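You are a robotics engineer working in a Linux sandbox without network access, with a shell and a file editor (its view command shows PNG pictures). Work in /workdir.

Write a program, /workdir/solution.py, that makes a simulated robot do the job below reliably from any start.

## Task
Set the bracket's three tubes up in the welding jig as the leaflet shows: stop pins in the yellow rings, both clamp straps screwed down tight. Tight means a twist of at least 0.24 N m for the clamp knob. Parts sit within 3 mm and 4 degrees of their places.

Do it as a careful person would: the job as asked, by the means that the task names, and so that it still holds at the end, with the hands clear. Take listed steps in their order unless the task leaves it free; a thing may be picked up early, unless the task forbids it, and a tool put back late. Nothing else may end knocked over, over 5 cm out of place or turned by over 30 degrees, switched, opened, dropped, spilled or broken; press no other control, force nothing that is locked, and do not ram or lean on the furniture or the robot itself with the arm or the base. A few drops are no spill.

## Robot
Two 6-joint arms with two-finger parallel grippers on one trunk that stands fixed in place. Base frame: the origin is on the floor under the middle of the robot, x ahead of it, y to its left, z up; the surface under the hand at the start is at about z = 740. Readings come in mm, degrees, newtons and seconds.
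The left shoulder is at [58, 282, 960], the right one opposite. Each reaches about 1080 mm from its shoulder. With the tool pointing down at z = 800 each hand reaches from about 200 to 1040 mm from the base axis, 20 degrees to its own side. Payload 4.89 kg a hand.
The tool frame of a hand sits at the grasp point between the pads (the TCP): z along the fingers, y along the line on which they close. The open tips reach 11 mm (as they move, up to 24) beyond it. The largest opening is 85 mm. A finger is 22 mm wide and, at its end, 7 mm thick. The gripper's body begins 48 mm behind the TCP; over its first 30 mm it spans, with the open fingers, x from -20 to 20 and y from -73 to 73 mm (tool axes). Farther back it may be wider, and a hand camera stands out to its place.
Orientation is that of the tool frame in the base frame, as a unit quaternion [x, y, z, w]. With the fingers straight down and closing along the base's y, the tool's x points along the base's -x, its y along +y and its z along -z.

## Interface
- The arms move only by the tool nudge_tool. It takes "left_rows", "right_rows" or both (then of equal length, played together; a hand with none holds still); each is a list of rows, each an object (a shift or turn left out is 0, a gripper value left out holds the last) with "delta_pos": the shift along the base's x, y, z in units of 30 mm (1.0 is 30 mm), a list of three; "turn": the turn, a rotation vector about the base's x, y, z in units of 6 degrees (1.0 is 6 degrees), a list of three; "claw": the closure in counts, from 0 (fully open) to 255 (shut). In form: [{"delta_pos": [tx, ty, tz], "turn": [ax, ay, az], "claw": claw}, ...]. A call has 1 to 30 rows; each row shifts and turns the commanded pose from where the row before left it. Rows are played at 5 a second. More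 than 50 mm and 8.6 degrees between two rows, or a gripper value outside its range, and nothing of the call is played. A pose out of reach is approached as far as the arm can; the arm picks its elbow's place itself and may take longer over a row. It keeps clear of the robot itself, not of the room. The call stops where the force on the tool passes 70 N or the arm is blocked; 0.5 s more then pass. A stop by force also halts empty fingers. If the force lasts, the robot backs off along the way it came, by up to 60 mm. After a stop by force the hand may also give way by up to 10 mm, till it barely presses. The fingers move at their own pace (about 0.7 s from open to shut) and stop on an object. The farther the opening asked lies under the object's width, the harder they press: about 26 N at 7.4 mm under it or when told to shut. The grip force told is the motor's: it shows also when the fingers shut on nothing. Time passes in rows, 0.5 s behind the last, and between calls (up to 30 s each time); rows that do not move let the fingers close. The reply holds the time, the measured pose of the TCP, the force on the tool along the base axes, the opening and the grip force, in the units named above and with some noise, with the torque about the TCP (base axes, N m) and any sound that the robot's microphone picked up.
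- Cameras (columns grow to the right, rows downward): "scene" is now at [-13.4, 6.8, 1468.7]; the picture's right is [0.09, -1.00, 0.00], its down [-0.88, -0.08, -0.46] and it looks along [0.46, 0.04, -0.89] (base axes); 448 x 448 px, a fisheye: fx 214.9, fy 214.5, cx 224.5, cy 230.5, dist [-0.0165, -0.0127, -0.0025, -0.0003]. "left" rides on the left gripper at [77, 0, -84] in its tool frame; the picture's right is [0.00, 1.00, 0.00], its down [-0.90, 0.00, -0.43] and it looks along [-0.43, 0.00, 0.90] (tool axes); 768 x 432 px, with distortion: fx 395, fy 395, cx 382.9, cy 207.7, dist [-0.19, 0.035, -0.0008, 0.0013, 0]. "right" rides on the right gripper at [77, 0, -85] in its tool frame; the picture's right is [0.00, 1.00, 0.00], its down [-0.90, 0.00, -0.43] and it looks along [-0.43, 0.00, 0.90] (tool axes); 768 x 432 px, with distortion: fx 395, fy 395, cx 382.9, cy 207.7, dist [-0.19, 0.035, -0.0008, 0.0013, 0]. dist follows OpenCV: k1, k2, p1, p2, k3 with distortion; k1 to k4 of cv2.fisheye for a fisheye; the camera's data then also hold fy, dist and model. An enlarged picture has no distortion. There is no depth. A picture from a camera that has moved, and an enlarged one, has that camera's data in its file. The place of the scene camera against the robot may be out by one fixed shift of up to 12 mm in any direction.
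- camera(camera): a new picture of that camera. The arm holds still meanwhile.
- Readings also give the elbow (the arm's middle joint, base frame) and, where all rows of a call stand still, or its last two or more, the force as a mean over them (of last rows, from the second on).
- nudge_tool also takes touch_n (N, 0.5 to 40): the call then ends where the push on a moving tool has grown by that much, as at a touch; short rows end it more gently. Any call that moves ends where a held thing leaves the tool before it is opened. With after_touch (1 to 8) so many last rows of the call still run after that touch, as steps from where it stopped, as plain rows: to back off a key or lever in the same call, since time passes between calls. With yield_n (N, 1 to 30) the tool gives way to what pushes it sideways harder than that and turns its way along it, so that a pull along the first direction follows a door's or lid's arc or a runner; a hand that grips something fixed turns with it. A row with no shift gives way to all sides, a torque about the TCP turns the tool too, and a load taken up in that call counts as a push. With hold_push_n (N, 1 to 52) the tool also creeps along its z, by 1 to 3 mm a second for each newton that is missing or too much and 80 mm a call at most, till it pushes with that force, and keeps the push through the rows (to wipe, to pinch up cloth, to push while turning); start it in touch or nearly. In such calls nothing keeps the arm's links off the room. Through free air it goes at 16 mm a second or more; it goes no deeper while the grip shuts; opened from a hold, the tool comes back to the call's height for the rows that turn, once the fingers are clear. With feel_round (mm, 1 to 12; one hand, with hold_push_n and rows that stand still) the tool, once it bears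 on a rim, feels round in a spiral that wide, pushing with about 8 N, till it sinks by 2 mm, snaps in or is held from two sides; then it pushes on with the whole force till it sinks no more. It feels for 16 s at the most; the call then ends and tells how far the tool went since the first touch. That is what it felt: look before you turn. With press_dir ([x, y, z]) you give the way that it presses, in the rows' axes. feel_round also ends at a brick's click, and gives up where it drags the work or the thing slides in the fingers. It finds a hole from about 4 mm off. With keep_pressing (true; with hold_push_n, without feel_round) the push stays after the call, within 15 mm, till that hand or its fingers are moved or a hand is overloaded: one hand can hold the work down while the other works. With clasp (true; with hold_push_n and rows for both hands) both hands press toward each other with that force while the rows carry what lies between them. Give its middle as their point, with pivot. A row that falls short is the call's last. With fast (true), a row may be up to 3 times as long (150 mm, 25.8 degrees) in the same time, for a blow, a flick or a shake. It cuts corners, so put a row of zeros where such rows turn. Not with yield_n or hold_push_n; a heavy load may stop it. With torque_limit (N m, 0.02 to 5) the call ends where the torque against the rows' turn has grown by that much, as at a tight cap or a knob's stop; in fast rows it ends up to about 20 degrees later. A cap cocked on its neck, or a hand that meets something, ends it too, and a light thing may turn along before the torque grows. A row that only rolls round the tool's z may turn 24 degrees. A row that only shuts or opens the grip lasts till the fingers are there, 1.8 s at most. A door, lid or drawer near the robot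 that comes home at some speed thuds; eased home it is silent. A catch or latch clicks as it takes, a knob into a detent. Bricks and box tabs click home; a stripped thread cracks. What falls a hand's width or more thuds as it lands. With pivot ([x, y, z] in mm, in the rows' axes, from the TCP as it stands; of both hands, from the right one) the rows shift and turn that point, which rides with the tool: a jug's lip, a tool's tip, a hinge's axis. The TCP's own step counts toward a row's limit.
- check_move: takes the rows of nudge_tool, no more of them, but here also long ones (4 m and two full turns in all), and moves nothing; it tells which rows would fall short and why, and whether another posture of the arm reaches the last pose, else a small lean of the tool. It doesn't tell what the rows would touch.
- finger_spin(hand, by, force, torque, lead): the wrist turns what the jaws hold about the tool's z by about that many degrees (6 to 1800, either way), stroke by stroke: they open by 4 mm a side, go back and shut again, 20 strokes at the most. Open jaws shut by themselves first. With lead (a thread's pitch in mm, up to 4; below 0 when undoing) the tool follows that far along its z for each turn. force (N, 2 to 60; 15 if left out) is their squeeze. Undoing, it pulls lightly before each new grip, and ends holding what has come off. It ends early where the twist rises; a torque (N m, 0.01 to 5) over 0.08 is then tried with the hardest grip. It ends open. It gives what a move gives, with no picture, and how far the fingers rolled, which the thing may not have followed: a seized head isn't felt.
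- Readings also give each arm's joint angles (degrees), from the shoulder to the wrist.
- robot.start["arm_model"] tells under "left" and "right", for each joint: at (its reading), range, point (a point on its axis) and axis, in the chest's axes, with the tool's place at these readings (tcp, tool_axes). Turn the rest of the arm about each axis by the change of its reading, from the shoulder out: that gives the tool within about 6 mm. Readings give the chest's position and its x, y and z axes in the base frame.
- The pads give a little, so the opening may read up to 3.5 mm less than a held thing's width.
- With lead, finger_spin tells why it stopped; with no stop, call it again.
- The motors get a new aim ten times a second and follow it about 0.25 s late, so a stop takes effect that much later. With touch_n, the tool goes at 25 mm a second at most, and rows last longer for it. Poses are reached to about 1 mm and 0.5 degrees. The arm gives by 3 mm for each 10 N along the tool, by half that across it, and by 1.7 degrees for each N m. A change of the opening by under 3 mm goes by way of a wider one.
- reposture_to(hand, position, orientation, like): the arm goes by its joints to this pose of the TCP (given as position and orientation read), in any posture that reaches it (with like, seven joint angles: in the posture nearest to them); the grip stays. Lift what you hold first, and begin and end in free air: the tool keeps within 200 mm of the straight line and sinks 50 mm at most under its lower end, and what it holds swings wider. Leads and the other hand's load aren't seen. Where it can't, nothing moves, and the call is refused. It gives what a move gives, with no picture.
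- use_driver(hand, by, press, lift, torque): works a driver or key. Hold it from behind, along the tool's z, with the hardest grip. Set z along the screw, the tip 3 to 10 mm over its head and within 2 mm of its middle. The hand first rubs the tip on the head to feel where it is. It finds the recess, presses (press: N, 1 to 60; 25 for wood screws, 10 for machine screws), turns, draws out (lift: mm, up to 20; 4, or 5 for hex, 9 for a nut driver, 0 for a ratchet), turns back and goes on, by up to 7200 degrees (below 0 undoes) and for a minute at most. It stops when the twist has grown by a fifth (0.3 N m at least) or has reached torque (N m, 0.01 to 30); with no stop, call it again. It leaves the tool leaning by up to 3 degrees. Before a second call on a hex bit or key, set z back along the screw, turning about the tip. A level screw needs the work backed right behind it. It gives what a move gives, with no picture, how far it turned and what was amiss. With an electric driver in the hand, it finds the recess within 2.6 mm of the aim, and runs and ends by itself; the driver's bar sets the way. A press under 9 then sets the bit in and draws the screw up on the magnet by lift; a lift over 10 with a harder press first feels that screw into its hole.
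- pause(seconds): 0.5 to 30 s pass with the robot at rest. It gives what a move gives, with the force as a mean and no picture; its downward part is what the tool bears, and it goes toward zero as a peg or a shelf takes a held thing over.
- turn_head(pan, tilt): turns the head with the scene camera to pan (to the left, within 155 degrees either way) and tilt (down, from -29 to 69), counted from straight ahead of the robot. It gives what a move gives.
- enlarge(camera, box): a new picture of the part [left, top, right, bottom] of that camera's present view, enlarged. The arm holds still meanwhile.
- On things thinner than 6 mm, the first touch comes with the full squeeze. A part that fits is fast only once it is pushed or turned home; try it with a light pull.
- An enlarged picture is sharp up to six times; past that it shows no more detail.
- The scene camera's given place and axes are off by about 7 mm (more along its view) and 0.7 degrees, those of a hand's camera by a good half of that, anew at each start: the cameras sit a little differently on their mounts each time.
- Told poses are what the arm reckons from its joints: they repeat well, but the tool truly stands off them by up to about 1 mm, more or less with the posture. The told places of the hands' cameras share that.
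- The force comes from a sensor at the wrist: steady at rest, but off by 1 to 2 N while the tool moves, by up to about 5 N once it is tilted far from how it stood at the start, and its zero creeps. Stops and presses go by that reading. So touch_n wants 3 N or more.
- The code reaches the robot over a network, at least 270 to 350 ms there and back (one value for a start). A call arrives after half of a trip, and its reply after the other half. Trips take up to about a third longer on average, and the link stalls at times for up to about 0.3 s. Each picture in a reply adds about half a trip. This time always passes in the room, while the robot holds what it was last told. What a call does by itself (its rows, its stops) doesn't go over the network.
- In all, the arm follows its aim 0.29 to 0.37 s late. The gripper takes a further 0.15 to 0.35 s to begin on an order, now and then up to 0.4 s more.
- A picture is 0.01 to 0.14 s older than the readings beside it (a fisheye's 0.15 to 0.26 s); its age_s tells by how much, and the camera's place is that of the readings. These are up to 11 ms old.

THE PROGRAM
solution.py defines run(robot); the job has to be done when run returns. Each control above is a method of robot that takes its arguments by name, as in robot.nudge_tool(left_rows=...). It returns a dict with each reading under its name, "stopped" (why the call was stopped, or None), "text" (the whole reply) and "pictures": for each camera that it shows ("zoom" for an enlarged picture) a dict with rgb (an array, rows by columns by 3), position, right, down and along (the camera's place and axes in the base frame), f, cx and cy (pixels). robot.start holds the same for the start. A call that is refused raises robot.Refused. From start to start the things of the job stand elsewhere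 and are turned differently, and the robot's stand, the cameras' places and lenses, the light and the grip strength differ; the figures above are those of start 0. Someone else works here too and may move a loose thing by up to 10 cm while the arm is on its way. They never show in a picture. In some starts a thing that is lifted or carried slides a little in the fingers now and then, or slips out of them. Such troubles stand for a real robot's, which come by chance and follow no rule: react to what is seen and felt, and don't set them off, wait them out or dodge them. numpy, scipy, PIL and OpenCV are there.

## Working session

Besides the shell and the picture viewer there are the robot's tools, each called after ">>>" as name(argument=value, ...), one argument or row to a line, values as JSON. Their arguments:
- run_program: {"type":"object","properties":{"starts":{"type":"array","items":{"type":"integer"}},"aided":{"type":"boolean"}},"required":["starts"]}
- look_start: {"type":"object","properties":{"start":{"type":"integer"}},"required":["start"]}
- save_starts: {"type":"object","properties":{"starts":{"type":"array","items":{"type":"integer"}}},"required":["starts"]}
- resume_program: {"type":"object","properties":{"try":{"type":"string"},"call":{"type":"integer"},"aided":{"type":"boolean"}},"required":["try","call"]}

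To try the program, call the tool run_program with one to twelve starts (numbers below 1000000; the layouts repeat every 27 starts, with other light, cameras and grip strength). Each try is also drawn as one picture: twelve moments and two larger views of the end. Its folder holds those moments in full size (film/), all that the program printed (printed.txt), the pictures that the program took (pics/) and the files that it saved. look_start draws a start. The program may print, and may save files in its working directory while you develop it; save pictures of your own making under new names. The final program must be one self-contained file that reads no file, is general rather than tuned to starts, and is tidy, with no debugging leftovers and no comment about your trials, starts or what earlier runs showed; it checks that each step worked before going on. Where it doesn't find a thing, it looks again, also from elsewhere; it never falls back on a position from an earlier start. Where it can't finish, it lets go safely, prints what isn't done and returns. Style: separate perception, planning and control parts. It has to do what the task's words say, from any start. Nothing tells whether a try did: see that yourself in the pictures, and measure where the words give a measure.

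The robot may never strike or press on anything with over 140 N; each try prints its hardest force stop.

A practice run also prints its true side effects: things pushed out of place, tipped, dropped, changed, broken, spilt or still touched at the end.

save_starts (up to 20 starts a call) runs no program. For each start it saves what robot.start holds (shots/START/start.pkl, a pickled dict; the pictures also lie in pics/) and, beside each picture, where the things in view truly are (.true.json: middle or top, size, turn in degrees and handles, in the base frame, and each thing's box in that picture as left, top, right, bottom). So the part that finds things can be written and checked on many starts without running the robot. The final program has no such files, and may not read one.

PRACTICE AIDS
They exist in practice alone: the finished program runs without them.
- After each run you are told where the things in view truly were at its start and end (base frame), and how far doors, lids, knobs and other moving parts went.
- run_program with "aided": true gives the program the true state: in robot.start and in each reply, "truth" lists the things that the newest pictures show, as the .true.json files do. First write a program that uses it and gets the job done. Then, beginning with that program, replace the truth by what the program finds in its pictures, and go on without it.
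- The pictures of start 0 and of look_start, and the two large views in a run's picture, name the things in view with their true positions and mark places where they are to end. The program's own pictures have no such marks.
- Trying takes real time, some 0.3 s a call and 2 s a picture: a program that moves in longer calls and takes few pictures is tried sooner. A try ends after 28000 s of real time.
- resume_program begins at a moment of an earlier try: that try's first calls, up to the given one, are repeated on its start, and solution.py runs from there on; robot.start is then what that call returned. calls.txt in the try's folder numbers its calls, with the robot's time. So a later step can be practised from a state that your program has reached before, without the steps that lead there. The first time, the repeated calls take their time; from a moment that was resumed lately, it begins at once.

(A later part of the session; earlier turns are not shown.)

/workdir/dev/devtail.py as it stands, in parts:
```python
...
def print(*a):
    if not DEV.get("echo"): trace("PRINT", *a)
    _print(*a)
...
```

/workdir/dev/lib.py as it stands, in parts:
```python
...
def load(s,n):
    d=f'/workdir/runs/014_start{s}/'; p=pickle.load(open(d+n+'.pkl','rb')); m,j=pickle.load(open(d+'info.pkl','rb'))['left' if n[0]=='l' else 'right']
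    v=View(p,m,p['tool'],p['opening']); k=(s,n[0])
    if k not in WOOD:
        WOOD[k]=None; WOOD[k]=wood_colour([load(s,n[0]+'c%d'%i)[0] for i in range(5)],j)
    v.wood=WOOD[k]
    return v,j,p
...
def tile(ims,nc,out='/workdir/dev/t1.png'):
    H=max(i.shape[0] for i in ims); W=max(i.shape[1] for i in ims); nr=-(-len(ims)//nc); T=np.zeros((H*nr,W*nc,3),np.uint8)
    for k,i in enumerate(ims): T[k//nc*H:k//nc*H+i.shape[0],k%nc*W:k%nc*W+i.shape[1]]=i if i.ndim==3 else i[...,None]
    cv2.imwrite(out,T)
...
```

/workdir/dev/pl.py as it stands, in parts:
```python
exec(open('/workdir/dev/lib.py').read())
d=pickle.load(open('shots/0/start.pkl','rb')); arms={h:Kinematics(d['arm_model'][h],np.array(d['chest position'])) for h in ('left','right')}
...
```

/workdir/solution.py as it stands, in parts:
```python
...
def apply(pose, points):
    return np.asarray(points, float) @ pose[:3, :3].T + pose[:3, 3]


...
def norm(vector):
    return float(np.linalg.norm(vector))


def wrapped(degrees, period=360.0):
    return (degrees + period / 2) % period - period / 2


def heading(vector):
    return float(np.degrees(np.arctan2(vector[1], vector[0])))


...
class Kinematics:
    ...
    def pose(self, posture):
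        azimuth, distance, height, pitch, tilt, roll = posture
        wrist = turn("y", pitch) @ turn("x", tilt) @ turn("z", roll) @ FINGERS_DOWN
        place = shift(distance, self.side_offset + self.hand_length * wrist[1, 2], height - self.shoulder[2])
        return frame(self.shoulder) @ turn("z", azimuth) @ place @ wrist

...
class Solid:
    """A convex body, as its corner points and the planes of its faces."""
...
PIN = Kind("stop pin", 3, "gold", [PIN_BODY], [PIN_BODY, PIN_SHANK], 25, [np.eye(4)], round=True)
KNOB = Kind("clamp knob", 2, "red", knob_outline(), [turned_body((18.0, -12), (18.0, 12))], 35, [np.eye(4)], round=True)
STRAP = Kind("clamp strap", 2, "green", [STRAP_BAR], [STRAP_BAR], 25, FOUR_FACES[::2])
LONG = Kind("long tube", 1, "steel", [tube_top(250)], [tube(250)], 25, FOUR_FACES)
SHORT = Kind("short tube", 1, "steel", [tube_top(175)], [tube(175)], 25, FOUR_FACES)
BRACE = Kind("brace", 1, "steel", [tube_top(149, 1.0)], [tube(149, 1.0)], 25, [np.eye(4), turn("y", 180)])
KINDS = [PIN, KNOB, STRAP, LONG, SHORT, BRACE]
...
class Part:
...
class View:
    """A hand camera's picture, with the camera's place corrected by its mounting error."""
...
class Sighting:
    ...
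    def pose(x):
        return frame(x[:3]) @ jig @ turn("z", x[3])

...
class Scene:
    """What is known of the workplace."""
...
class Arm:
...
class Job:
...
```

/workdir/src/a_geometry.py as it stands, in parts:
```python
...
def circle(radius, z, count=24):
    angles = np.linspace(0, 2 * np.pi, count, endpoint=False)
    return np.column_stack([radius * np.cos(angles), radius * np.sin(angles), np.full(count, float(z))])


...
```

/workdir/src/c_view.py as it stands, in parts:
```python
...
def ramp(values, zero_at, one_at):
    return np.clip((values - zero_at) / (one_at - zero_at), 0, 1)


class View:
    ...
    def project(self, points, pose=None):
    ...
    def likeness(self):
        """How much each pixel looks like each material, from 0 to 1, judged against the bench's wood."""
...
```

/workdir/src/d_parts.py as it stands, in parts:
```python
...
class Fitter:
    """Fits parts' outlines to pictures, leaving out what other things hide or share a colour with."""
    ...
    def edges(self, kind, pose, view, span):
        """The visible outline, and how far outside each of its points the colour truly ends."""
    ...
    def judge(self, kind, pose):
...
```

```bash
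cd /workdir && python - <<'E'
import pickle
s,l=pickle.load(open('/workdir/runs/016_start1/log.pkl','rb'))
for i in range(36,50):
    n,k,r=l[i]
    print(i+1,n,{a:(len(b) if isinstance(b,list) else b) for a,b in k.items()},r.get('clock'),r.get('right_position'),r.get('right_gripper_width'),r.get('right_wrist_force'),r.get('stopped'), [ (t['centre']) for t in r.get('truth',[]) if t['name']=='stop pin'])
print(l[37][2].keys()); print(l[37][2]['pictures']); print(l[37][2]['text'])
E
ls runs/016_start1/pics/*.png | wc -l; cat runs/016_start1/pics/052_right.json; cat runs/016_start1/printed.txt | head
```

```text
37 nudge_tool {'right_rows': 13} 104.8 [835.0, -249.1, 857.0] 39.6 [0.1, -1.3, 0.3] None [[850.0, -249.0, 764.0], [952.0, -203.0, 764.0], [1020.0, -452.0, 764.0]]
38 camera {'camera': 'right'} None None None None None [[850.0, -249.0, 764.0], [952.0, -203.0, 764.0], [1020.0, -452.0, 764.0]]
39 nudge_tool {'right_rows': 2} 106.7 [834.6, -250.4, 855.6] 39.6 [0.4, -1.2, 1.0] None [[850.0, -249.0, 764.0], [952.0, -203.0, 764.0], [1020.0, -452.0, 764.0]]
40 nudge_tool {'right_rows': 2} 108.0 [834.0, -249.1, 856.8] 39.6 [1.4, -1.3, 0.6] None [[850.0, -249.0, 764.0], [952.0, -203.0, 764.0], [1020.0, -452.0, 764.0]]
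41 nudge_tool {'right_rows': 2} 109.4 [833.7, -250.0, 856.7] 39.6 [1.0, -0.4, 0.5] None [[850.0, -249.0, 764.0], [952.0, -203.0, 764.0], [1020.0, -452.0, 764.0]]
42 nudge_tool {'right_rows': 18, 'touch_n': 4.0} 113.9 [846.4, -250.1, 787.8] 39.6 [0.3, -0.6, -0.2] None [[861.0, -330.0, 752.0], [952.0, -203.0, 764.0], [1020.0, -452.0, 764.0]]
43 nudge_tool {'right_rows': 1} 115.7 [846.4, -250.1, 787.6] 0.0 [1.0, -0.1, 0.2] None [[861.0, -330.0, 752.0], [952.0, -203.0, 764.0], [1020.0, -452.0, 764.0]]
44 nudge_tool {'right_rows': 1} 117.4 [846.4, -250.1, 787.6] 34.0 [1.1, -0.1, 0.3] None [[861.0, -330.0, 752.0], [952.0, -203.0, 764.0], [1020.0, -452.0, 764.0]]
45 nudge_tool {'right_rows': 7, 'touch_n': 10.0} 119.8 [842.3, -249.7, 812.7] 34.0 [0.4, -0.6, 0.3] None [[861.0, -330.0, 752.0], [952.0, -203.0, 764.0], [1020.0, -452.0, 764.0]]
46 nudge_tool {'right_rows': 2} 121.1 [836.9, -249.7, 842.6] 34.0 [0.8, -0.9, 0.0] None [[861.0, -330.0, 752.0], [952.0, -203.0, 764.0], [1020.0, -452.0, 764.0]]
47 nudge_tool {'right_rows': 12} 124.5 [887.5, -323.5, 933.1] 85.3 [1.3, -1.0, 0.3] None [[861.0, -330.0, 752.0], [952.0, -203.0, 764.0], [1020.0, -452.0, 764.0]]
48 camera {'camera': 'right'} None None None None None [[861.0, -330.0, 752.0], [952.0, -203.0, 764.0]]
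49 nudge_tool {'right_rows': 30} 132.0 [819.1, -144.6, 1004.4] 85.3 [-1.1, 0.1, -0.5] None [[861.0, -330.0, 752.0], [952.0, -203.0, 764.0]]
50 nudge_tool {'right_rows': 2} 133.4 [816.7, -139.2, 1007.4] 85.3 [-1.0, 0.2, 0.7] None [[861.0, -330.0, 752.0], [952.0, -203.0, 764.0]]
dict_keys(['stopped', 'text', 'taken', 'truth', 'pictures'])
{'right': {'position': array([ 744.6, -251. ,  926.6]), 'right': array([-1.760e-02,  9.998e-01, -6.000e-04]), 'down': array([0.8121, 0.0147, 0.5833]), 'along': array([ 0.5833,  0.0098, -0.8122]), 'f': 395.0, 'cx': 382.9, 'cy': 207.7, 'fy': 395.0, 'dist': array([-0.19  ,  0.035 , -0.0008,  0.0013,  0.    ]), 'model': 'radial', 'age_s': 0.087}}
taken
69
{"position": [744.6, -251.0, 926.6], "right": [-0.0176, 0.9998, -0.0006], "down": [0.8121, 0.0147, 0.5833], "along": [0.5833, 0.0098, -0.8122], "f": 395.0, "cx": 382.9, "cy": 207.7, "fy": 395.0, "dist": [-0.19, 0.035, -0.0008, 0.0013, 0], "model": "radial", "age_s": 0.087}Trouble: the fingers shut to 0 mm, which is not the stop pin.
Trouble: the long tube does not sit in its place.
Trouble: the long tube is no longer where it was.
Trouble: the long tube is no longer where it was.
Trouble: the long tube is no longer where it was.
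Trouble: the long tube is no longer where it was.
Trouble: the long tube is no longer where it was.
Trouble: the long tube is no longer where it was.
Trouble: the long tube is no longer where it was.
Not done: long tube, short tube, brace, stop pin for the brace, strap on the long tube, strap on the short tube, knob on the long tube's strap, knob on the short tube's strap.
```

```bash
cd /workdir && python - <<'E'
import pickle,numpy as np
np.set_printoptions(suppress=True,precision=2,linewidth=200)
s,l=pickle.load(open('/workdir/runs/016_start1/log.pkl','rb'))
last=None
for i,(n,k,r) in enumerate(l):
    if n!='nudge_tool': continue
    p=np.array(r['right_position'])
    if 'right_rows' in k and last is not None and 36<i<146:
        d=sum(np.array(x.get('delta_pos',[0,0,0]))*30 for x in k['right_rows']); t=sum(np.array(x.get('turn',[0,0,0]))*6 for x in k['right_rows'])
        print(i+1,len(k['right_rows']),'cmd',d,'got',p-last,'err',p-last-d,'turn',t,k.get('touch_n'),(r['stopped'] or '')[:20],r['right_wrist_force'])
    last=p
E
```

```text
39 2 cmd [-0.84 -0.51 -0.49] got [-0.4 -1.3 -1.4] err [ 0.44 -0.79 -0.91] turn [-0.14  0.21 -0.09] None  [0.4, -1.2, 1.0]
40 2 cmd [-0.44  0.79  0.91] got [-0.6  1.3  1.2] err [-0.16  0.51  0.29] turn [ 0.43 -0.01 -0.04] None  [1.4, -1.3, 0.6]
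41 2 cmd [ 0.16 -0.51 -0.29] got [-0.3 -0.9 -0.1] err [-0.46 -0.39  0.19] turn [-0.14  0.21 -0.09] None  [1.0, -0.4, 0.5]
42 18 cmd [ 12.61   0.59 -69.12] got [ 12.7  -0.1 -68.9] err [ 0.09 -0.69  0.22] turn [-0.26 -0.25  0.01] 4.0  [0.3, -0.6, -0.2]
43 1 cmd [0 0 0] got [ 0.   0.  -0.2] err [ 0.   0.  -0.2] turn [0 0 0] None  [1.0, -0.1, 0.2]
44 1 cmd [0 0 0] got [0. 0. 0.] err [0. 0. 0.] turn [0 0 0] None  [1.1, -0.1, 0.3]
45 7 cmd [-4.34  0.11 24.62] got [-4.1  0.4 25.1] err [0.24 0.29 0.48] turn [0. 0. 0.] 10.0  [0.4, -0.6, 0.3]
46 2 cmd [-5.2   0.13 29.55] got [-5.4  0.  29.9] err [-0.2  -0.13  0.35] turn [0. 0. 0.] None  [0.8, -0.9, 0.0]
47 12 cmd [ 50.28 -73.46  89.93] got [ 50.6 -73.8  90.5] err [ 0.32 -0.34  0.57] turn [21.22 22.04  3.15] None  [1.3, -1.0, 0.3]
49 30 cmd [-68.66 178.16  72.67] got [-68.4 178.9  71.3] err [ 0.26  0.74 -1.37] turn [-32.44 -14.83 158.31] None  [-1.1, 0.1, -0.5]
50 2 cmd [-2.39  6.14  2.42] got [-2.4  5.4  3. ] err [-0.01 -0.74  0.58] turn [-2.06  0.77  4.72] None  [-1.0, 0.2, 0.7]
52 13 cmd [ 103.75  -58.6  -160.59] got [ 103.8  -59.2 -160.6] err [ 0.05 -0.6  -0.01] turn [ 40.42  -0.35 -31.71] None  [0.9, -1.1, 0.8]
54 13 cmd [-10.49  53.09  31.27] got [-9.8 54.1 32. ] err [0.69 1.01 0.73] turn [-40.29   0.33  31.66] None  [-0.8, 0.3, 0.1]
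56 29 cmd [ 26.18 -61.61 -22.1 ] got [ 25.5 -62.  -21.9] err [-0.68 -0.39  0.2 ] turn [  53.43  -30.91 -151.84] None  [0.6, -0.8, 1.0]
58 2 cmd [ 0.63  0.8  -0.39] got [ 0.7  1.  -0.5] err [ 0.07  0.2  -0.11] turn [ 0.08  0.01 -0.25] None  [0.6, -0.3, 1.0]
59 2 cmd [-0.07 -0.2   0.11] got [-0.1  0.2  0.1] err [-0.03  0.4  -0.01] turn [-0.43  0.09  0.28] None  [0.8, -0.9, 1.4]
60 2 cmd [ 0.03 -0.4   0.01] got [-0.2 -1.2  0. ] err [-0.23 -0.8  -0.01] turn [ 0.08  0.01 -0.25] None  [0.7, -1.4, 0.1]
61 18 cmd [ 12.29   2.33 -68.93] got [ 12.7   1.9 -68.5] err [ 0.41 -0.43  0.43] turn [0.15 0.01 0.21] 4.0  [-0.2, -0.8, 0.9]
62 1 cmd [0 0 0] got [0.  0.  0.1] err [0.  0.  0.1] turn [0 0 0] None  [0.5, -1.0, 0.3]
63 5 cmd [ 0.  0. 16.] got [-0.2  0.2 16.6] err [-0.2  0.2  0.6] turn [0. 0. 0.] 15.0  [0.4, -0.5, -1.2]
64 8 cmd [-38.54  77.4   77.59] got [-38.   77.3  76.5] err [ 0.54 -0.1  -1.09] turn [0.   0.   7.61] None  [1.4, -1.1, -1.1]
66 2 cmd [-1.05  0.46  0.63] got [-1.6  0.8  1.3] err [-0.55  0.34  0.67] turn [-0.13 -0.47  0.  ] None  [0.6, -1.3, -1.2]
67 2 cmd [ 0.55 -0.34 -0.67] got [ 0.9 -0.7 -0.9] err [ 0.35 -0.36 -0.23] turn [ 0.05 -0.1   0.02] None  [0.4, -0.9, -1.2]
68 2 cmd [-0.35  0.36  0.23] got [-1.   0.7  0.8] err [-0.65  0.34  0.57] turn [ 0.05 -0.1   0.02] None  [0.9, -0.9, -1.3]
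69 19 cmd [  0.65  -0.34 -75.57] got [  0.    0.  -76.9] err [-0.65  0.34 -1.33] turn [ 0.05 -0.1   0.02] 5.0  [0.4, -1.2, -1.3]
70 2 cmd [ 0.65 -0.34  1.33] got [ 1.  -0.2  1.5] err [0.35 0.14 0.17] turn [-0.31  0.08 -0.  ] None  [0.4, -1.1, -1.2]
71 2 cmd [-0.35 -0.14 -0.17] got [ 0.1 -0.3 -0.6] err [ 0.45 -0.16 -0.43] turn [0.33 0.4  0.05] None  [-0.3, -0.1, -1.0]
72 2 cmd [-0.45  0.16  0.43] got [-0.9  0.6  0.7] err [-0.45  0.44  0.27] turn [ 0.05 -0.1   0.02] None  [0.6, -1.0, -1.2]
73 5 cmd [  0.45  -0.44 -19.27] got [  0.6  -0.8 -17.2] err [ 0.15 -0.36  2.07] turn [ 0.05 -0.1   0.02] 5.0 stopped in row 5 (ri [0.9, -0.9, 0.8]
74 1 cmd [0 0 0] got [0. 0. 0.] err [0. 0. 0.] turn [0 0 0] None  [0.8, -1.1, 0.4]
75 7 cmd [-4.41 -1.22 24.58] got [-4.8 -1.8 24.9] err [-0.39 -0.58  0.32] turn [0. 0. 0.] 10.0  [0.4, -0.7, 0.5]
76 2 cmd [-5.29 -1.47 29.49] got [-5.3 -1.3 29.3] err [-0.01  0.17 -0.19] turn [0. 0. 0.] None  [0.8, -0.8, 0.5]
77 14 cmd [ 7.46 24.67  7.89] got [ 8.  25.6  7.7] err [ 0.54  0.93 -0.19] turn [-5.87  0.58 74.34] None  [0.5, -1.4, 0.5]
79 27 cmd [ -0.54 -42.83   0.19] got [  0.  -43.1   0.4] err [ 0.54 -0.27  0.21] turn [  -0.43    0.13 -178.67] None  [-0.2, -0.8, 0.3]
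81 13 cmd [  80.44 -327.04   -6.41] got [  80.  -327.1   -6. ] err [-0.44 -0.06  0.41] turn [  1.54 -11.07 -28.2 ] None  [-0.2, -0.8, 0.2]
83 30 cmd [ 0.09 24.82 10.26] got [-0.3 25.8 10.4] err [-0.39  0.98  0.14] turn [-25.22   4.79 192.81] None  [0.7, -1.3, 0.3]
84 8 cmd [  0.35   5.01 -10.67] got [  1.1   5.2 -11.1] err [ 0.75  0.19 -0.43] turn [-5.32 -4.71 39.64] None  [0.1, -1.0, 0.3]
86 25 cmd [ 2.48 -1.79  7.32] got [ 2.5 -2.3  7.3] err [ 0.02 -0.51 -0.02] turn [  22.44   -5.33 -128.53] None  [0.2, -0.6, 0.9]
88 2 cmd [ 0.23  0.72 -0.1 ] got [0.3 0.6 0.4] err [ 0.07 -0.12  0.5 ] turn [0.45 0.14 0.03] None  [0.5, -0.3, 0.9]
89 2 cmd [-0.07  0.12 -0.5 ] got [-0.2  0.4 -1.3] err [-0.13  0.28 -0.8 ] turn [-0.28 -0.13  0.02] None  [1.0, -0.3, 0.7]
90 2 cmd [ 0.13 -0.28  0.8 ] got [ 0.3 -0.5  1. ] err [ 0.17 -0.22  0.2 ] turn [0.45 0.14 0.03] None  [0.2, 0.3, 0.1]
91 18 cmd [ 23.05  -5.59 -65.97] got [ 23.6  -5.1 -66.5] err [ 0.55  0.49 -0.53] turn [-0.28 -0.13  0.02] 4.0  [-0.4, 0.2, 1.4]
92 1 cmd [0 0 0] got [ 0.  -0.1  0. ] err [ 0.  -0.1  0. ] turn [0 0 0] None  [0.2, -0.5, 0.7]
93 5 cmd [ 0.  0. 16.] got [-0.1  0.  15.7] err [-0.1  0.  -0.3] turn [0. 0. 0.] 15.0  [0.0, -0.6, -1.2]
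94 22 cmd [-256.2   522.23   78.41] got [-256.6  521.7   78.7] err [-0.4  -0.53  0.29] turn [ 0.03  0.   43.88] None  [1.5, -1.5, -1.4]
96 2 cmd [ 0.22  0.96 -0.02] got [0.  0.8 0.3] err [-0.22 -0.16  0.32] turn [ 0.44 -0.33 -0.  ] None  [1.1, -1.5, -0.2]
97 2 cmd [ 0.22  0.16 -0.32] got [ 0.7  1.1 -0.6] err [ 0.48  0.94 -0.28] turn [ 0.15  0.33 -0.05] None  [0.5, -2.0, -1.0]
98 2 cmd [-0.48 -0.94  0.28] got [-0.6 -1.2  0.4] err [-0.12 -0.26  0.12] turn [-0.09 -0.1  -0.09] None  [0.7, -1.3, -1.4]
99 19 cmd [  0.12   0.26 -75.23] got [ -0.2  -0.1 -75.7] err [-0.32 -0.36 -0.47] turn [-0.09 -0.1  -0.09] 5.0  [0.9, -1.0, -1.3]
100 2 cmd [0.32 0.36 0.47] got [0.2 0.1 0.2] err [-0.12 -0.26 -0.27] turn [-0.24  0.46 -0.09] None  [1.3, -0.9, -0.5]
101 2 cmd [0.12 0.26 0.27] got [0.2 0.2 0.5] err [ 0.08 -0.06  0.23] turn [-0.04 -0.23  0.5 ] None  [1.2, -0.8, -1.0]
102 5 cmd [ -0.08   0.06 -19.23] got [ -0.1   0.2 -17.3] err [-0.02  0.14  1.93] turn [ 0.05 -0.18 -0.08] 5.0  [0.9, -1.3, 2.8]
103 1 cmd [0 0 0] got [0. 0. 0.] err [0. 0. 0.] turn [0 0 0] None  [1.3, -0.6, 0.5]
104 7 cmd [-7.56 -4.32 23.43] got [-7.9 -4.  20.9] err [-0.34  0.32 -2.53] turn [0. 0. 0.] 10.0  [0.9, -1.4, 0.7]
105 2 cmd [-9.07 -5.19 28.12] got [-8.7 -5.6 28. ] err [ 0.37 -0.41 -0.12] turn [0. 0. 0.] None  [1.3, -0.8, 0.9]
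106 12 cmd [41.51 25.8  13.63] got [41.6 26.2 13.7] err [0.09 0.4  0.07] turn [-5.85 16.73 31.72] None  [0.3, -0.8, 0.4]
108 24 cmd [-12.49 -33.81   1.01] got [-12.9 -33.1   0.4] err [-0.41  0.71 -0.61] turn [ -19.89   -2.24 -135.73] None  [0.2, 0.0, 1.0]
110 7 cmd [-55.65  86.84  28.33] got [-55.5  87.4  28.5] err [0.15 0.56 0.17] turn [  0.14  -3.89 -29.17] None  [-0.1, -0.5, 0.6]
112 18 cmd [ 11.06 -87.51 -36.72] got [ 11.8 -87.8 -36.8] err [ 0.74 -0.29 -0.08] turn [44.49 -7.49 28.03] None  [1.4, -2.6, 0.6]
114 19 cmd [-13.86  90.1   -6.79] got [-14.4  89.7  -7.2] err [-0.54 -0.4  -0.41] turn [-34.9  -21.54  65.47] None  [0.6, -1.0, 0.5]
116 2 cmd [ 0.9   0.45 -0.25] got [ 1.4  0.6 -0.7] err [ 0.5   0.15 -0.45] turn [ 0.34 -0.13 -0.23] None  [0.3, -1.5, 0.9]
117 2 cmd [-0.5  -0.15  0.45] got [-1.1  0.4  1.3] err [-0.6   0.55  0.85] turn [-0.23  0.01 -0.11] None  [0.1, -0.3, 0.0]
118 2 cmd [ 0.6  -0.55 -0.85] got [ 1.  -0.4 -1.3] err [ 0.4   0.15 -0.45] turn [-0.11  0.   -0.11] None  [0.4, -0.3, 1.3]
119 18 cmd [ -0.4   -0.15 -69.55] got [ -0.2  -0.9 -70.3] err [ 0.2  -0.75 -0.75] turn [ 0.45 -0.13  0.35] 4.0  [0.5, -0.8, 0.5]
120 1 cmd [0 0 0] got [0.  0.1 0.2] err [0.  0.1 0.2] turn [0 0 0] None  [0.3, -0.4, 0.6]
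121 5 cmd [ 0.  0. 16.] got [ 0.   0.4 15.8] err [ 0.   0.4 -0.2] turn [0. 0. 0.] 15.0  [0.1, -0.7, -2.0]
122 23 cmd [ 168.03 -227.6    78.87] got [ 167.9 -227.9   79. ] err [-0.13 -0.3   0.13] turn [-0.16  0.24 94.53] None  [0.1, -0.1, -2.4]
124 2 cmd [-0.14  0.35 -0.59] got [ 0.   0.2 -0.2] err [ 0.14 -0.15  0.39] turn [0.96 0.22 0.07] None  [0.4, -1.1, -2.6]
125 2 cmd [-0.14  0.15 -0.39] got [ 0.   0.1 -0.1] err [ 0.14 -0.05  0.29] turn [ 0.15 -0.11 -0.09] None  [0.4, -0.9, -2.7]
126 2 cmd [-0.14  0.05 -0.29] got [ 0.  -0.1 -1.2] err [ 0.14 -0.15 -0.91] turn [ 0.15 -0.11 -0.09] None  [0.2, -1.0, -3.5]
127 2 cmd [ -0.14   0.15 -36.44] got [  0.    0.  -36.5] err [ 0.14 -0.15 -0.06] turn [-0.34  0.06 -0.17] None  [0.5, -0.9, -2.7]
128 2 cmd [-0.14  0.15  0.06] got [ 0.  -0.1  0.2] err [ 0.14 -0.25  0.14] turn [ 0.23 -0.19 -0.09] None  [1.0, -0.7, -2.4]
129 2 cmd [-0.14  0.25 -0.14] got [-0.9  0.8  0.1] err [-0.76  0.55  0.24] turn [-0.34  0.05  0.4 ] None  [0.6, -1.2, -2.6]
130 13 cmd [  0.76  -0.55 -48.24] got [  1.4   0.3 -41.1] err [0.64 0.85 7.14] turn [-0.18  0.06 -0.09] 6.0 stopped in row 13 (r [0.8, -0.5, -2.0]
131 2 cmd [ 0.06 -0.97  0.52] got [ 0.5 -1.2  1.2] err [ 0.44 -0.23  0.68] turn [ 0.71  0.3  -0.09] None  [1.2, -0.1, 0.0]
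132 2 cmd [-0.44  0.23 -0.68] got [-1.1  0.  -0.6] err [-0.66 -0.23  0.08] turn [-0.18  0.06 -0.09] None  [1.0, -1.1, -0.6]
133 2 cmd [ 0.66  0.23 -0.08] got [ 0.8 -0.1 -0.5] err [ 0.14 -0.33 -0.42] turn [-0.18  0.06 -0.25] None  [-0.1, -0.3, -0.5]
134 5 cmd [19.12 -0.06  0.  ] got [5.1 0.5 0.2] err [-14.02   0.56   0.2 ] turn [-0. -0.  0.] 7.0 stopped in row 4 (ri [-2.6, -0.8, -1.8]
135 2 cmd [-0.81  0.01  0.  ] got [-0.8  0.1  0. ] err [ 0.01  0.09 -0.  ] turn [-0.02  0.06 -0.17] None  [-1.2, 0.2, 0.6]
136 2 cmd [-0.01 -0.09  0.  ] got [-0.1  0.  -0.1] err [-0.09  0.09 -0.1 ] turn [-0.18 -0.43  0.4 ] None  [-0.1, -0.4, -0.6]
137 2 cmd [ 0.09 -0.09  0.1 ] got [ 0.6 -1.   0.1] err [ 0.51 -0.91 -0.  ] turn [-0.18  0.21  0.4 ] None  [0.4, -1.4, -1.4]
138 7 cmd [ 0.08 26.84  0.  ] got [ 0.3 13.6 -0.3] err [  0.22 -13.24  -0.3 ] turn [-0. -0.  0.] 7.0 stopped in row 6 (ri [-0.1, -2.7, -1.3]
139 2 cmd [-0.04 -0.87 -0.04] got [-0.7 -1.1  0.4] err [-0.66 -0.23  0.44] turn [ 0.31 -0.11 -0.09] None  [0.3, -0.7, -1.7]
140 2 cmd [ 0.66  0.23 -0.44] got [ 0.6  0.9 -0.4] err [-0.06  0.67  0.04] turn [-0.02  0.22 -0.08] None  [0.4, -0.6, -1.2]
141 2 cmd [ 0.06 -0.67 -0.04] got [ 0.2 -1.4 -0.1] err [ 0.14 -0.73 -0.06] turn [ 0.23  0.14 -0.09] None  [-1.1, -0.3, 0.8]
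142 4 cmd [14.07 -0.04  0.  ] got [ 0.1 -0.1  0. ] err [-13.97  -0.06   0.  ] turn [-0. -0.  0.] 7.0 stopped in row 3 (ri [-0.9, -0.6, -2.8]
143 1 cmd [ 0.  0. -2.] got [-0.1  0.   0. ] err [-0.1  0.   2. ] turn [ 0. -0.  0.] 4.0 stopped in row 1 (ri [-0.6, -0.9, -2.7]
144 1 cmd [0 0 0] got [ 0.  -0.1  0.1] err [ 0.  -0.1  0.1] turn [0 0 0] None  [0.3, -1.1, 0.5]
145 7 cmd [ 0.32 -0.67 24.99] got [ 0.6 -0.2 24.9] err [ 0.28  0.47 -0.09] turn [0. 0. 0.] 10.0  [0.0, -0.7, 0.8]
146 2 cmd [ 0.38 -0.81 29.99] got [ 0.3 -1.5 29.9] err [-0.08 -0.69 -0.09] turn [0. 0. 0.] None  [0.4, -1.1, 0.1]
```

```bash
cd /workdir && cat > dev/devtail.py <<'E'


# ---- development wrapper
import pickle, traceback
np.set_printoptions(suppress=True, linewidth=250, precision=1)
DEV = {"log": [], "out": [], "views": []}
NAMES_ = {'stop pin': PIN, 'clamp knob': KNOB, 'clamp strap': STRAP, 'long leg tube': LONG, 'short leg tube': SHORT, 'mitred brace': BRACE}
def trace(*a):
    DEV["out"].append(f"[{len(DEV['log'])}] " + " ".join(str(x) for x in a))
    if DEV.get("echo"): print(DEV["out"][-1])
def truth_error(kind, pose):
    c = [t for t in DEV.get("truth") or [] if NAMES_.get(t['name']) is kind]
    if not c: return ""
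    X = apply(pose, (0, 0, -7)) if kind is PIN else pose[:3, 3]
    t = min(c, key=lambda t: norm(np.array(t['centre']) - X)); ctr = np.array(t['centre'], float); ctr[2] = np.mean(t['foot_top_z'])
    return f"TRUE-this {ctr - X} yaw {0 if kind.round else wrapped(t['yaw'] - heading(pose[:3, 0]), 180):.0f} tilt {t['tilt']}"
class Recorder:
    def __init__(s, robot): s.r = robot; s.start = robot.start; s.Refused = robot.Refused
    def __getattr__(s, name):
        def call(**kw):
            out = getattr(s.r, name)(**kw)
            if out.get("truth"): DEV["truth"] = out["truth"]
            DEV["log"].append((name, kw, {k: ({c: {a: b for a, b in p.items() if a != "rgb"} for c, p in v.items()} if k == "pictures" else v) for k, v in out.items()}))
            if out.get("stopped") and "force on the tool changed" not in out["stopped"] and "torque" not in out["stopped"]: trace("STOP", out["stopped"][:200])
            return out
        return call
_print = print
def print(*a):
    if not DEV.get("echo"): trace("PRINT", *a)
    _print(*a)
_look = Arm.look
def _recorded_look(arm, *a, **k):
    view = _look(arm, *a, **k); scene = DEV["job"].scene
    DEV["views"].append((view, dict(call=len(DEV["log"]), hand=arm.name, jig=scene.jig, leaflet=scene.leaflet.points, truth=DEV.get("truth"),
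        parts=[(p.kind.name, p.pose.copy(), p.placed) for p in scene.parts], load=arm.load and (arm.load.kind.name, arm.load.pose))))
    for old, _ in DEV["views"][:-14]:
        for key in ("channels", "log_colour", "likeness"): old.__dict__.pop(key, None)
    return view
Arm.look = _recorded_look
def dump_views(path):
    pickle.dump([{**info, **{k: getattr(v, k) for k in ("told", "pose", "focal", "centre", "distortion", "size", "tool", "opening", "wood")}} for v, info in DEV["views"]], open(path, "wb"))
def run(robot):
    try:
        DEV["job"] = Job(Recorder(robot))
        DEV["job"].run()
    except Exception:
        print(traceback.format_exc()[-1200:])
    finally:
        if not DEV.get("echo"):
            open("trace.txt", "w").write("\n".join(DEV["out"]) + "\n")
            pickle.dump(({k: v for k, v in robot.start.items() if k != "pictures"}, DEV["log"]), open("log.pkl", "wb"))
            dump_views("views.pkl")
E
cat > dev/replay.py <<'E'
"""python dev/replay.py run_dir [cur]: replays a run's replies through its own (or the current) program"""
import sys,pickle,glob,cv2,re
d=sys.argv[1]
if 'cur' in sys.argv: src=''.join(open(f).read() for f in sorted(glob.glob('/workdir/src/*.py')))
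else: src=open(d+'/solution.py').read().split('# ---- development wrapper')[0]
exec(compile(src+open('/workdir/dev/devtail.py').read(),'sol','exec'))
start,log=pickle.load(open(d+'/log.pkl','rb'))
pics=[f for f in sorted(glob.glob(d+'/pics/*.png')) if '/000_' not in f]
class End(BaseException): pass
class Fake:
    Refused=type('Refused',(Exception,),{})
    def __init__(s): s.start=start; s.i=0; s.p=0
    def __getattr__(s,name):
        def call(**kw):
            if s.i>=len(log) or log[s.i][0]!=name: raise End()
            r=dict(log[s.i][2]); s.i+=1
            if r.get('pictures'):
                r['pictures']={c:{**p,'rgb':cv2.imread(pics[s.p])[:,:,::-1].copy()} for c,p in r['pictures'].items()}; s.p+=1
            return r
        return call
DEV['echo']=True
try: run(Fake())
except End: print('diverged/ended at',len(DEV['log']))
if 'dump' in sys.argv: dump_views(d+'/views.pkl')
E
cat >> dev/lib.py <<'E'
def trace(*a): print(*a)
def truth_error(*a): return ''
BYNAME={k.name:k for k in KINDS}
class Run:
    def __init__(s,d):
        s.d=d if d[0]=='/' else '/workdir/runs/'+d; s.info=pickle.load(open(s.d+'/views.pkl','rb'))
        s.pics=[f for f in sorted(glob.glob(s.d+'/pics/*.png')) if '/000_' not in f]
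        s.calls=[i['call'] for i in s.info]
    def view(s,call):
        n=s.calls.index(call); i=s.info[n]; v=View.__new__(View)
        v.rgb=cv2.imread(s.pics[n])[:,:,::-1].copy()
        for k in ("told","pose","focal","centre","distortion","size","tool","opening","wood"): setattr(v,k,i[k])
        v.info=i
        return v
    def scene(s,call):
        i=s.info[s.calls.index(call)]; sc=Scene(i['jig']); sc.leaflet=Solid(i['leaflet']); sc.parts=[Part(BYNAME[n],p.copy(),pl) for n,p,pl in i['parts']]
        return sc
    def before(s,call,n=2): return [c for c in s.calls if c<=call][-n:]
E
time python dev/replay.py runs/016_start1 dump | cut -c1-150 | tail -12
```

```text
[143] placed [-0.1 -0.8 -0.9] [-0.6 -0.9 -2.7]
[150] sits long tube False 0.81 [ 0.3 -2.1 -1.7] [ 0.2 -0.1 -0.1] TRUE-this [-0.1 -0.4  0.6] yaw 0 tilt 0
[154] sits long tube False 0.74 [ 0.1 -1.5  0.1] [ 0.2 -0.6  0. ] TRUE-this [-0.1 -0.4  0.6] yaw 0 tilt 0
Trouble: the long tube does not sit in its place.
Trouble: the long tube is no longer where it was.
Trouble: the long tube is no longer where it was.
Trouble: the long tube is no longer where it was.
Trouble: the long tube is no longer where it was.
Trouble: the long tube is no longer where it was.
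Trouble: the long tube is no longer where it was.
Trouble: the long tube is no longer where it was.
Not done: long tube, short tube, brace, stop pin for the brace, strap on the long tube, strap on the short tube, knob on the long tube's strap, knob o
real	0m34.844s
user	0m35.088s
sys	0m0.598s
```

```bash
cd /workdir && cat > dev/q1.py <<'E'
exec(open('/workdir/dev/lib.py').read())
R=Run('016_start1'); print(R.calls)
ims=[]
for c in (148,150,152,154):
    v=R.view(c); sc=R.scene(c); part=[p for p in sc.parts if p.kind is LONG][0]
    im=v.rgb[:,:,::-1].copy(); 
    F=Fitter([v],sc,part); pts,n,l,px,off,cr=F.edges(LONG,part.pose,v,2.5)
    lk=cv2.cvtColor((v.likeness['steel']*255).astype(np.uint8),cv2.COLOR_GRAY2BGR)
    for q,ok in zip(v.project(pts),cr): cv2.circle(lk,tuple(np.round(q).astype(int).tolist()),1,(0,255,0) if ok else (0,0,255),-1)
    ims+=[im,lk]; m=F.judge(LONG,part.pose); print(m.seen,m.found)
tile(ims,2)
E
python dev/q1.py
```

```text
[3, 5, 7, 9, 11, 13, 17, 19, 21, 23, 25, 28, 31, 34, 36, 38, 48, 51, 53, 55, 57, 65, 78, 80, 82, 85, 87, 95, 107, 109, 111, 113, 115, 123, 148, 150, 152, 154, 156, 158, 160, 162, 164, 166, 168, 170, 172, 174, 176, 178, 180, 182, 184, 186, 188, 190, 192, 194, 196, 198, 200, 202, 204, 206, 208, 210]
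[ 22.7 237.3  22.7 237.3] [  0.  120.5  22.7 210.3]
[ 22.9 235.3  22.6 216.8] [  0.  194.6  22.6 117.8]
[ 23.7 226.   23.5 226. ] [  0.   87.9   9.  184.6]
[ 23.9 223.   24.  218.7] [  0.  214.9  22.  208.1]
```

View /workdir/dev/t1.png

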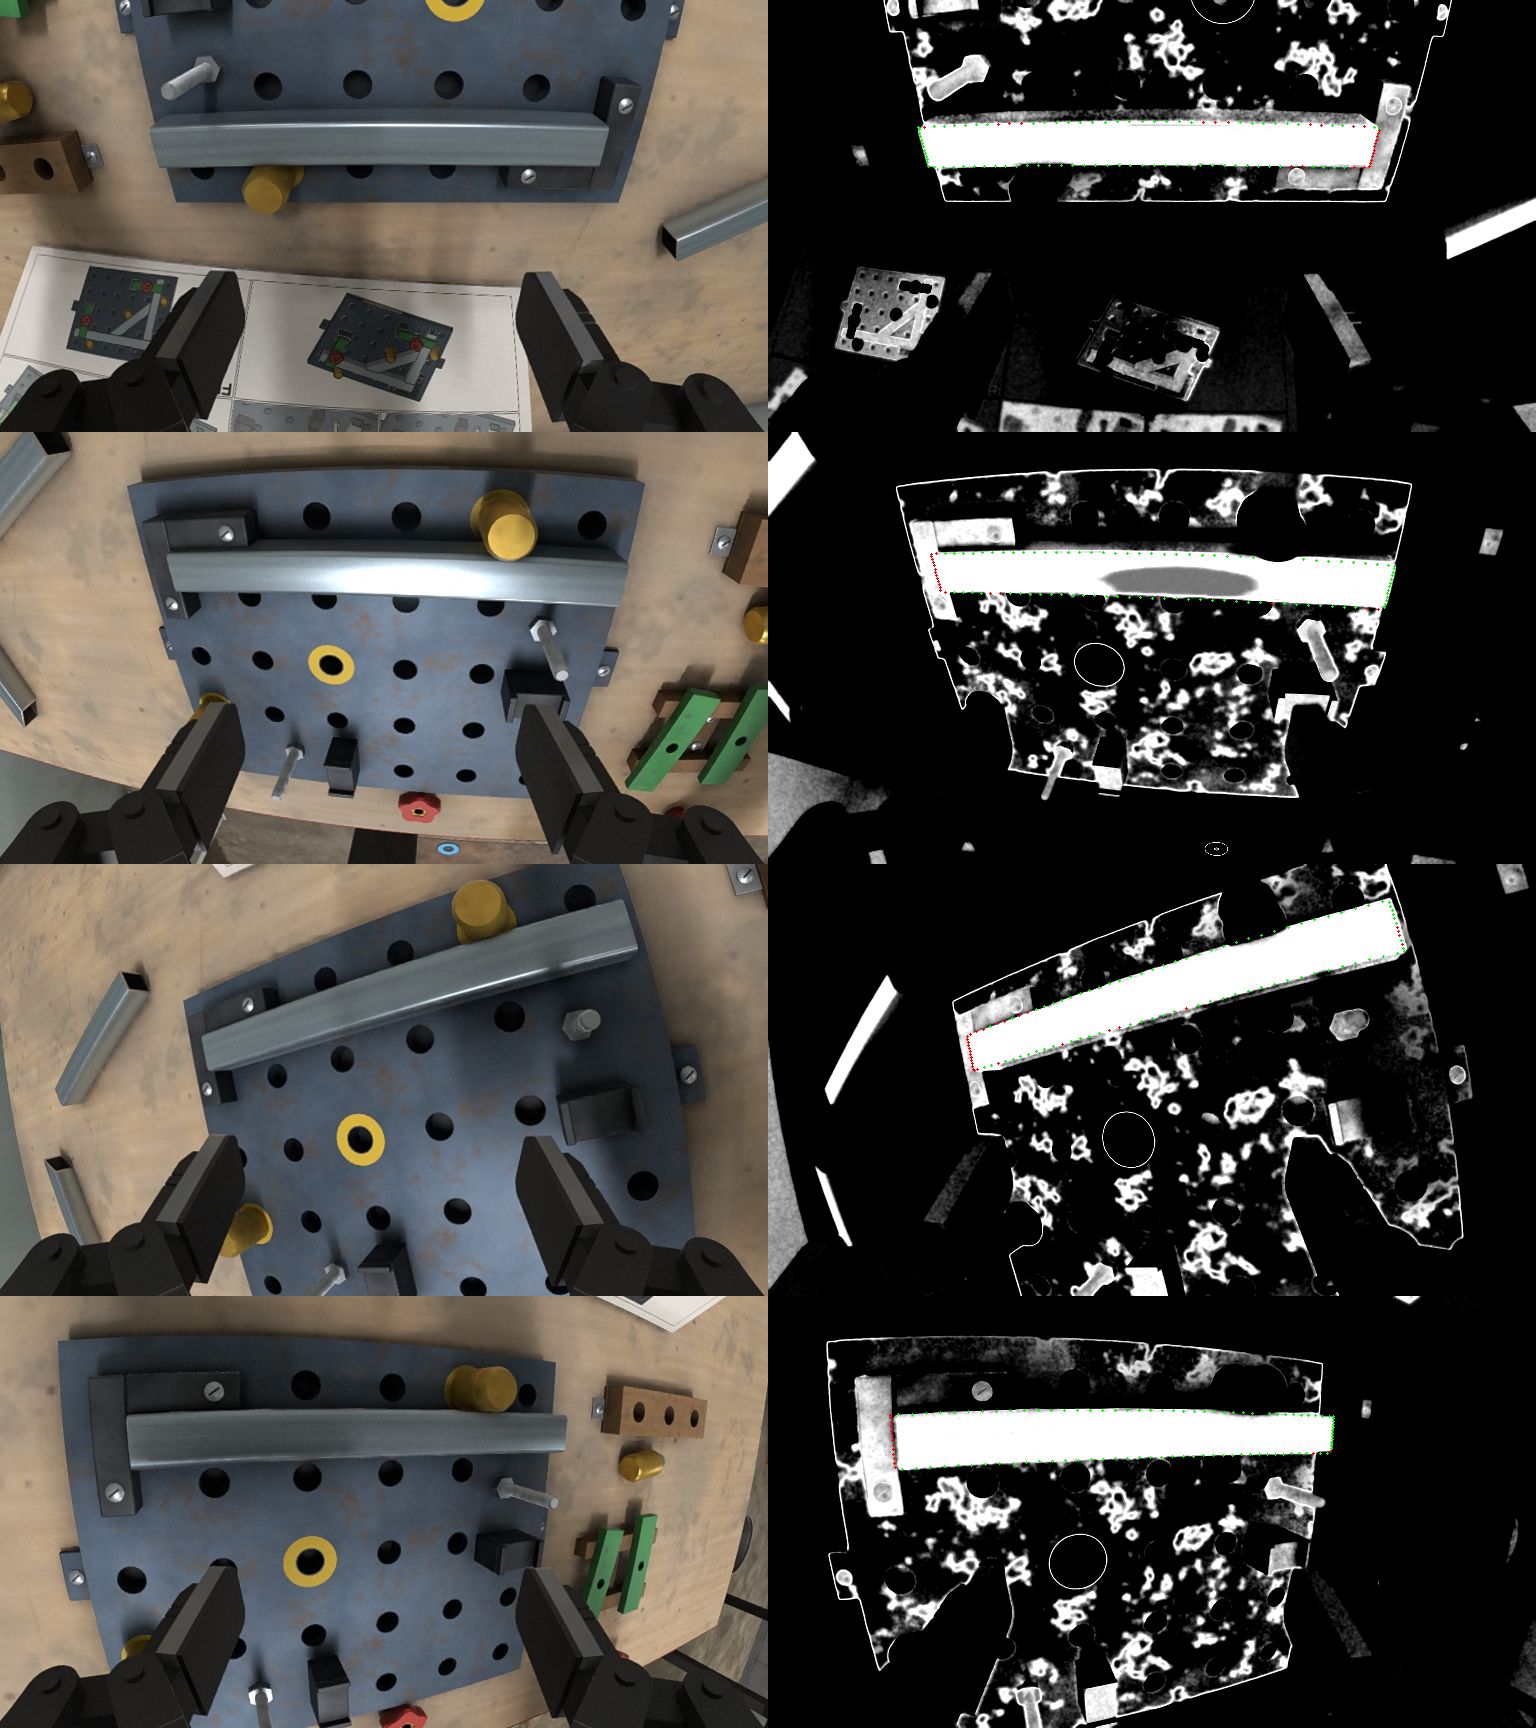

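```bash
cd /workdir && cat > dev/q2.py <<'E'
exec(open('/workdir/dev/lib.py').read())
R=Run('016_start1')
ims=[]
vs=[R.view(c) for c in (123,148,150,154)]+[load(s,n)[0] for s,n in ((0,'rc0'),(4,'lc0'),(10,'rc0'),(24,'lc0'))]
for v in vs:
    red, green, blue = np.moveaxis(cv2.GaussianBlur(v.log_colour,(0,0),0.6) - v.wood.astype(np.float32), -1, 0)
    cold, vivid = (blue - red) / 0.56, 2 * green - red - blue
    ims+=[v.rgb[:,:,::-1].copy(),cv2.applyColorMap((ramp(vivid,-0.1,0.15)*255).astype(np.uint8),cv2.COLORMAP_TURBO)]
tile(ims[:8],2); tile(ims[8:],2,'/workdir/dev/t2.png')
E
python dev/q2.py
```

```text
(no output)
```

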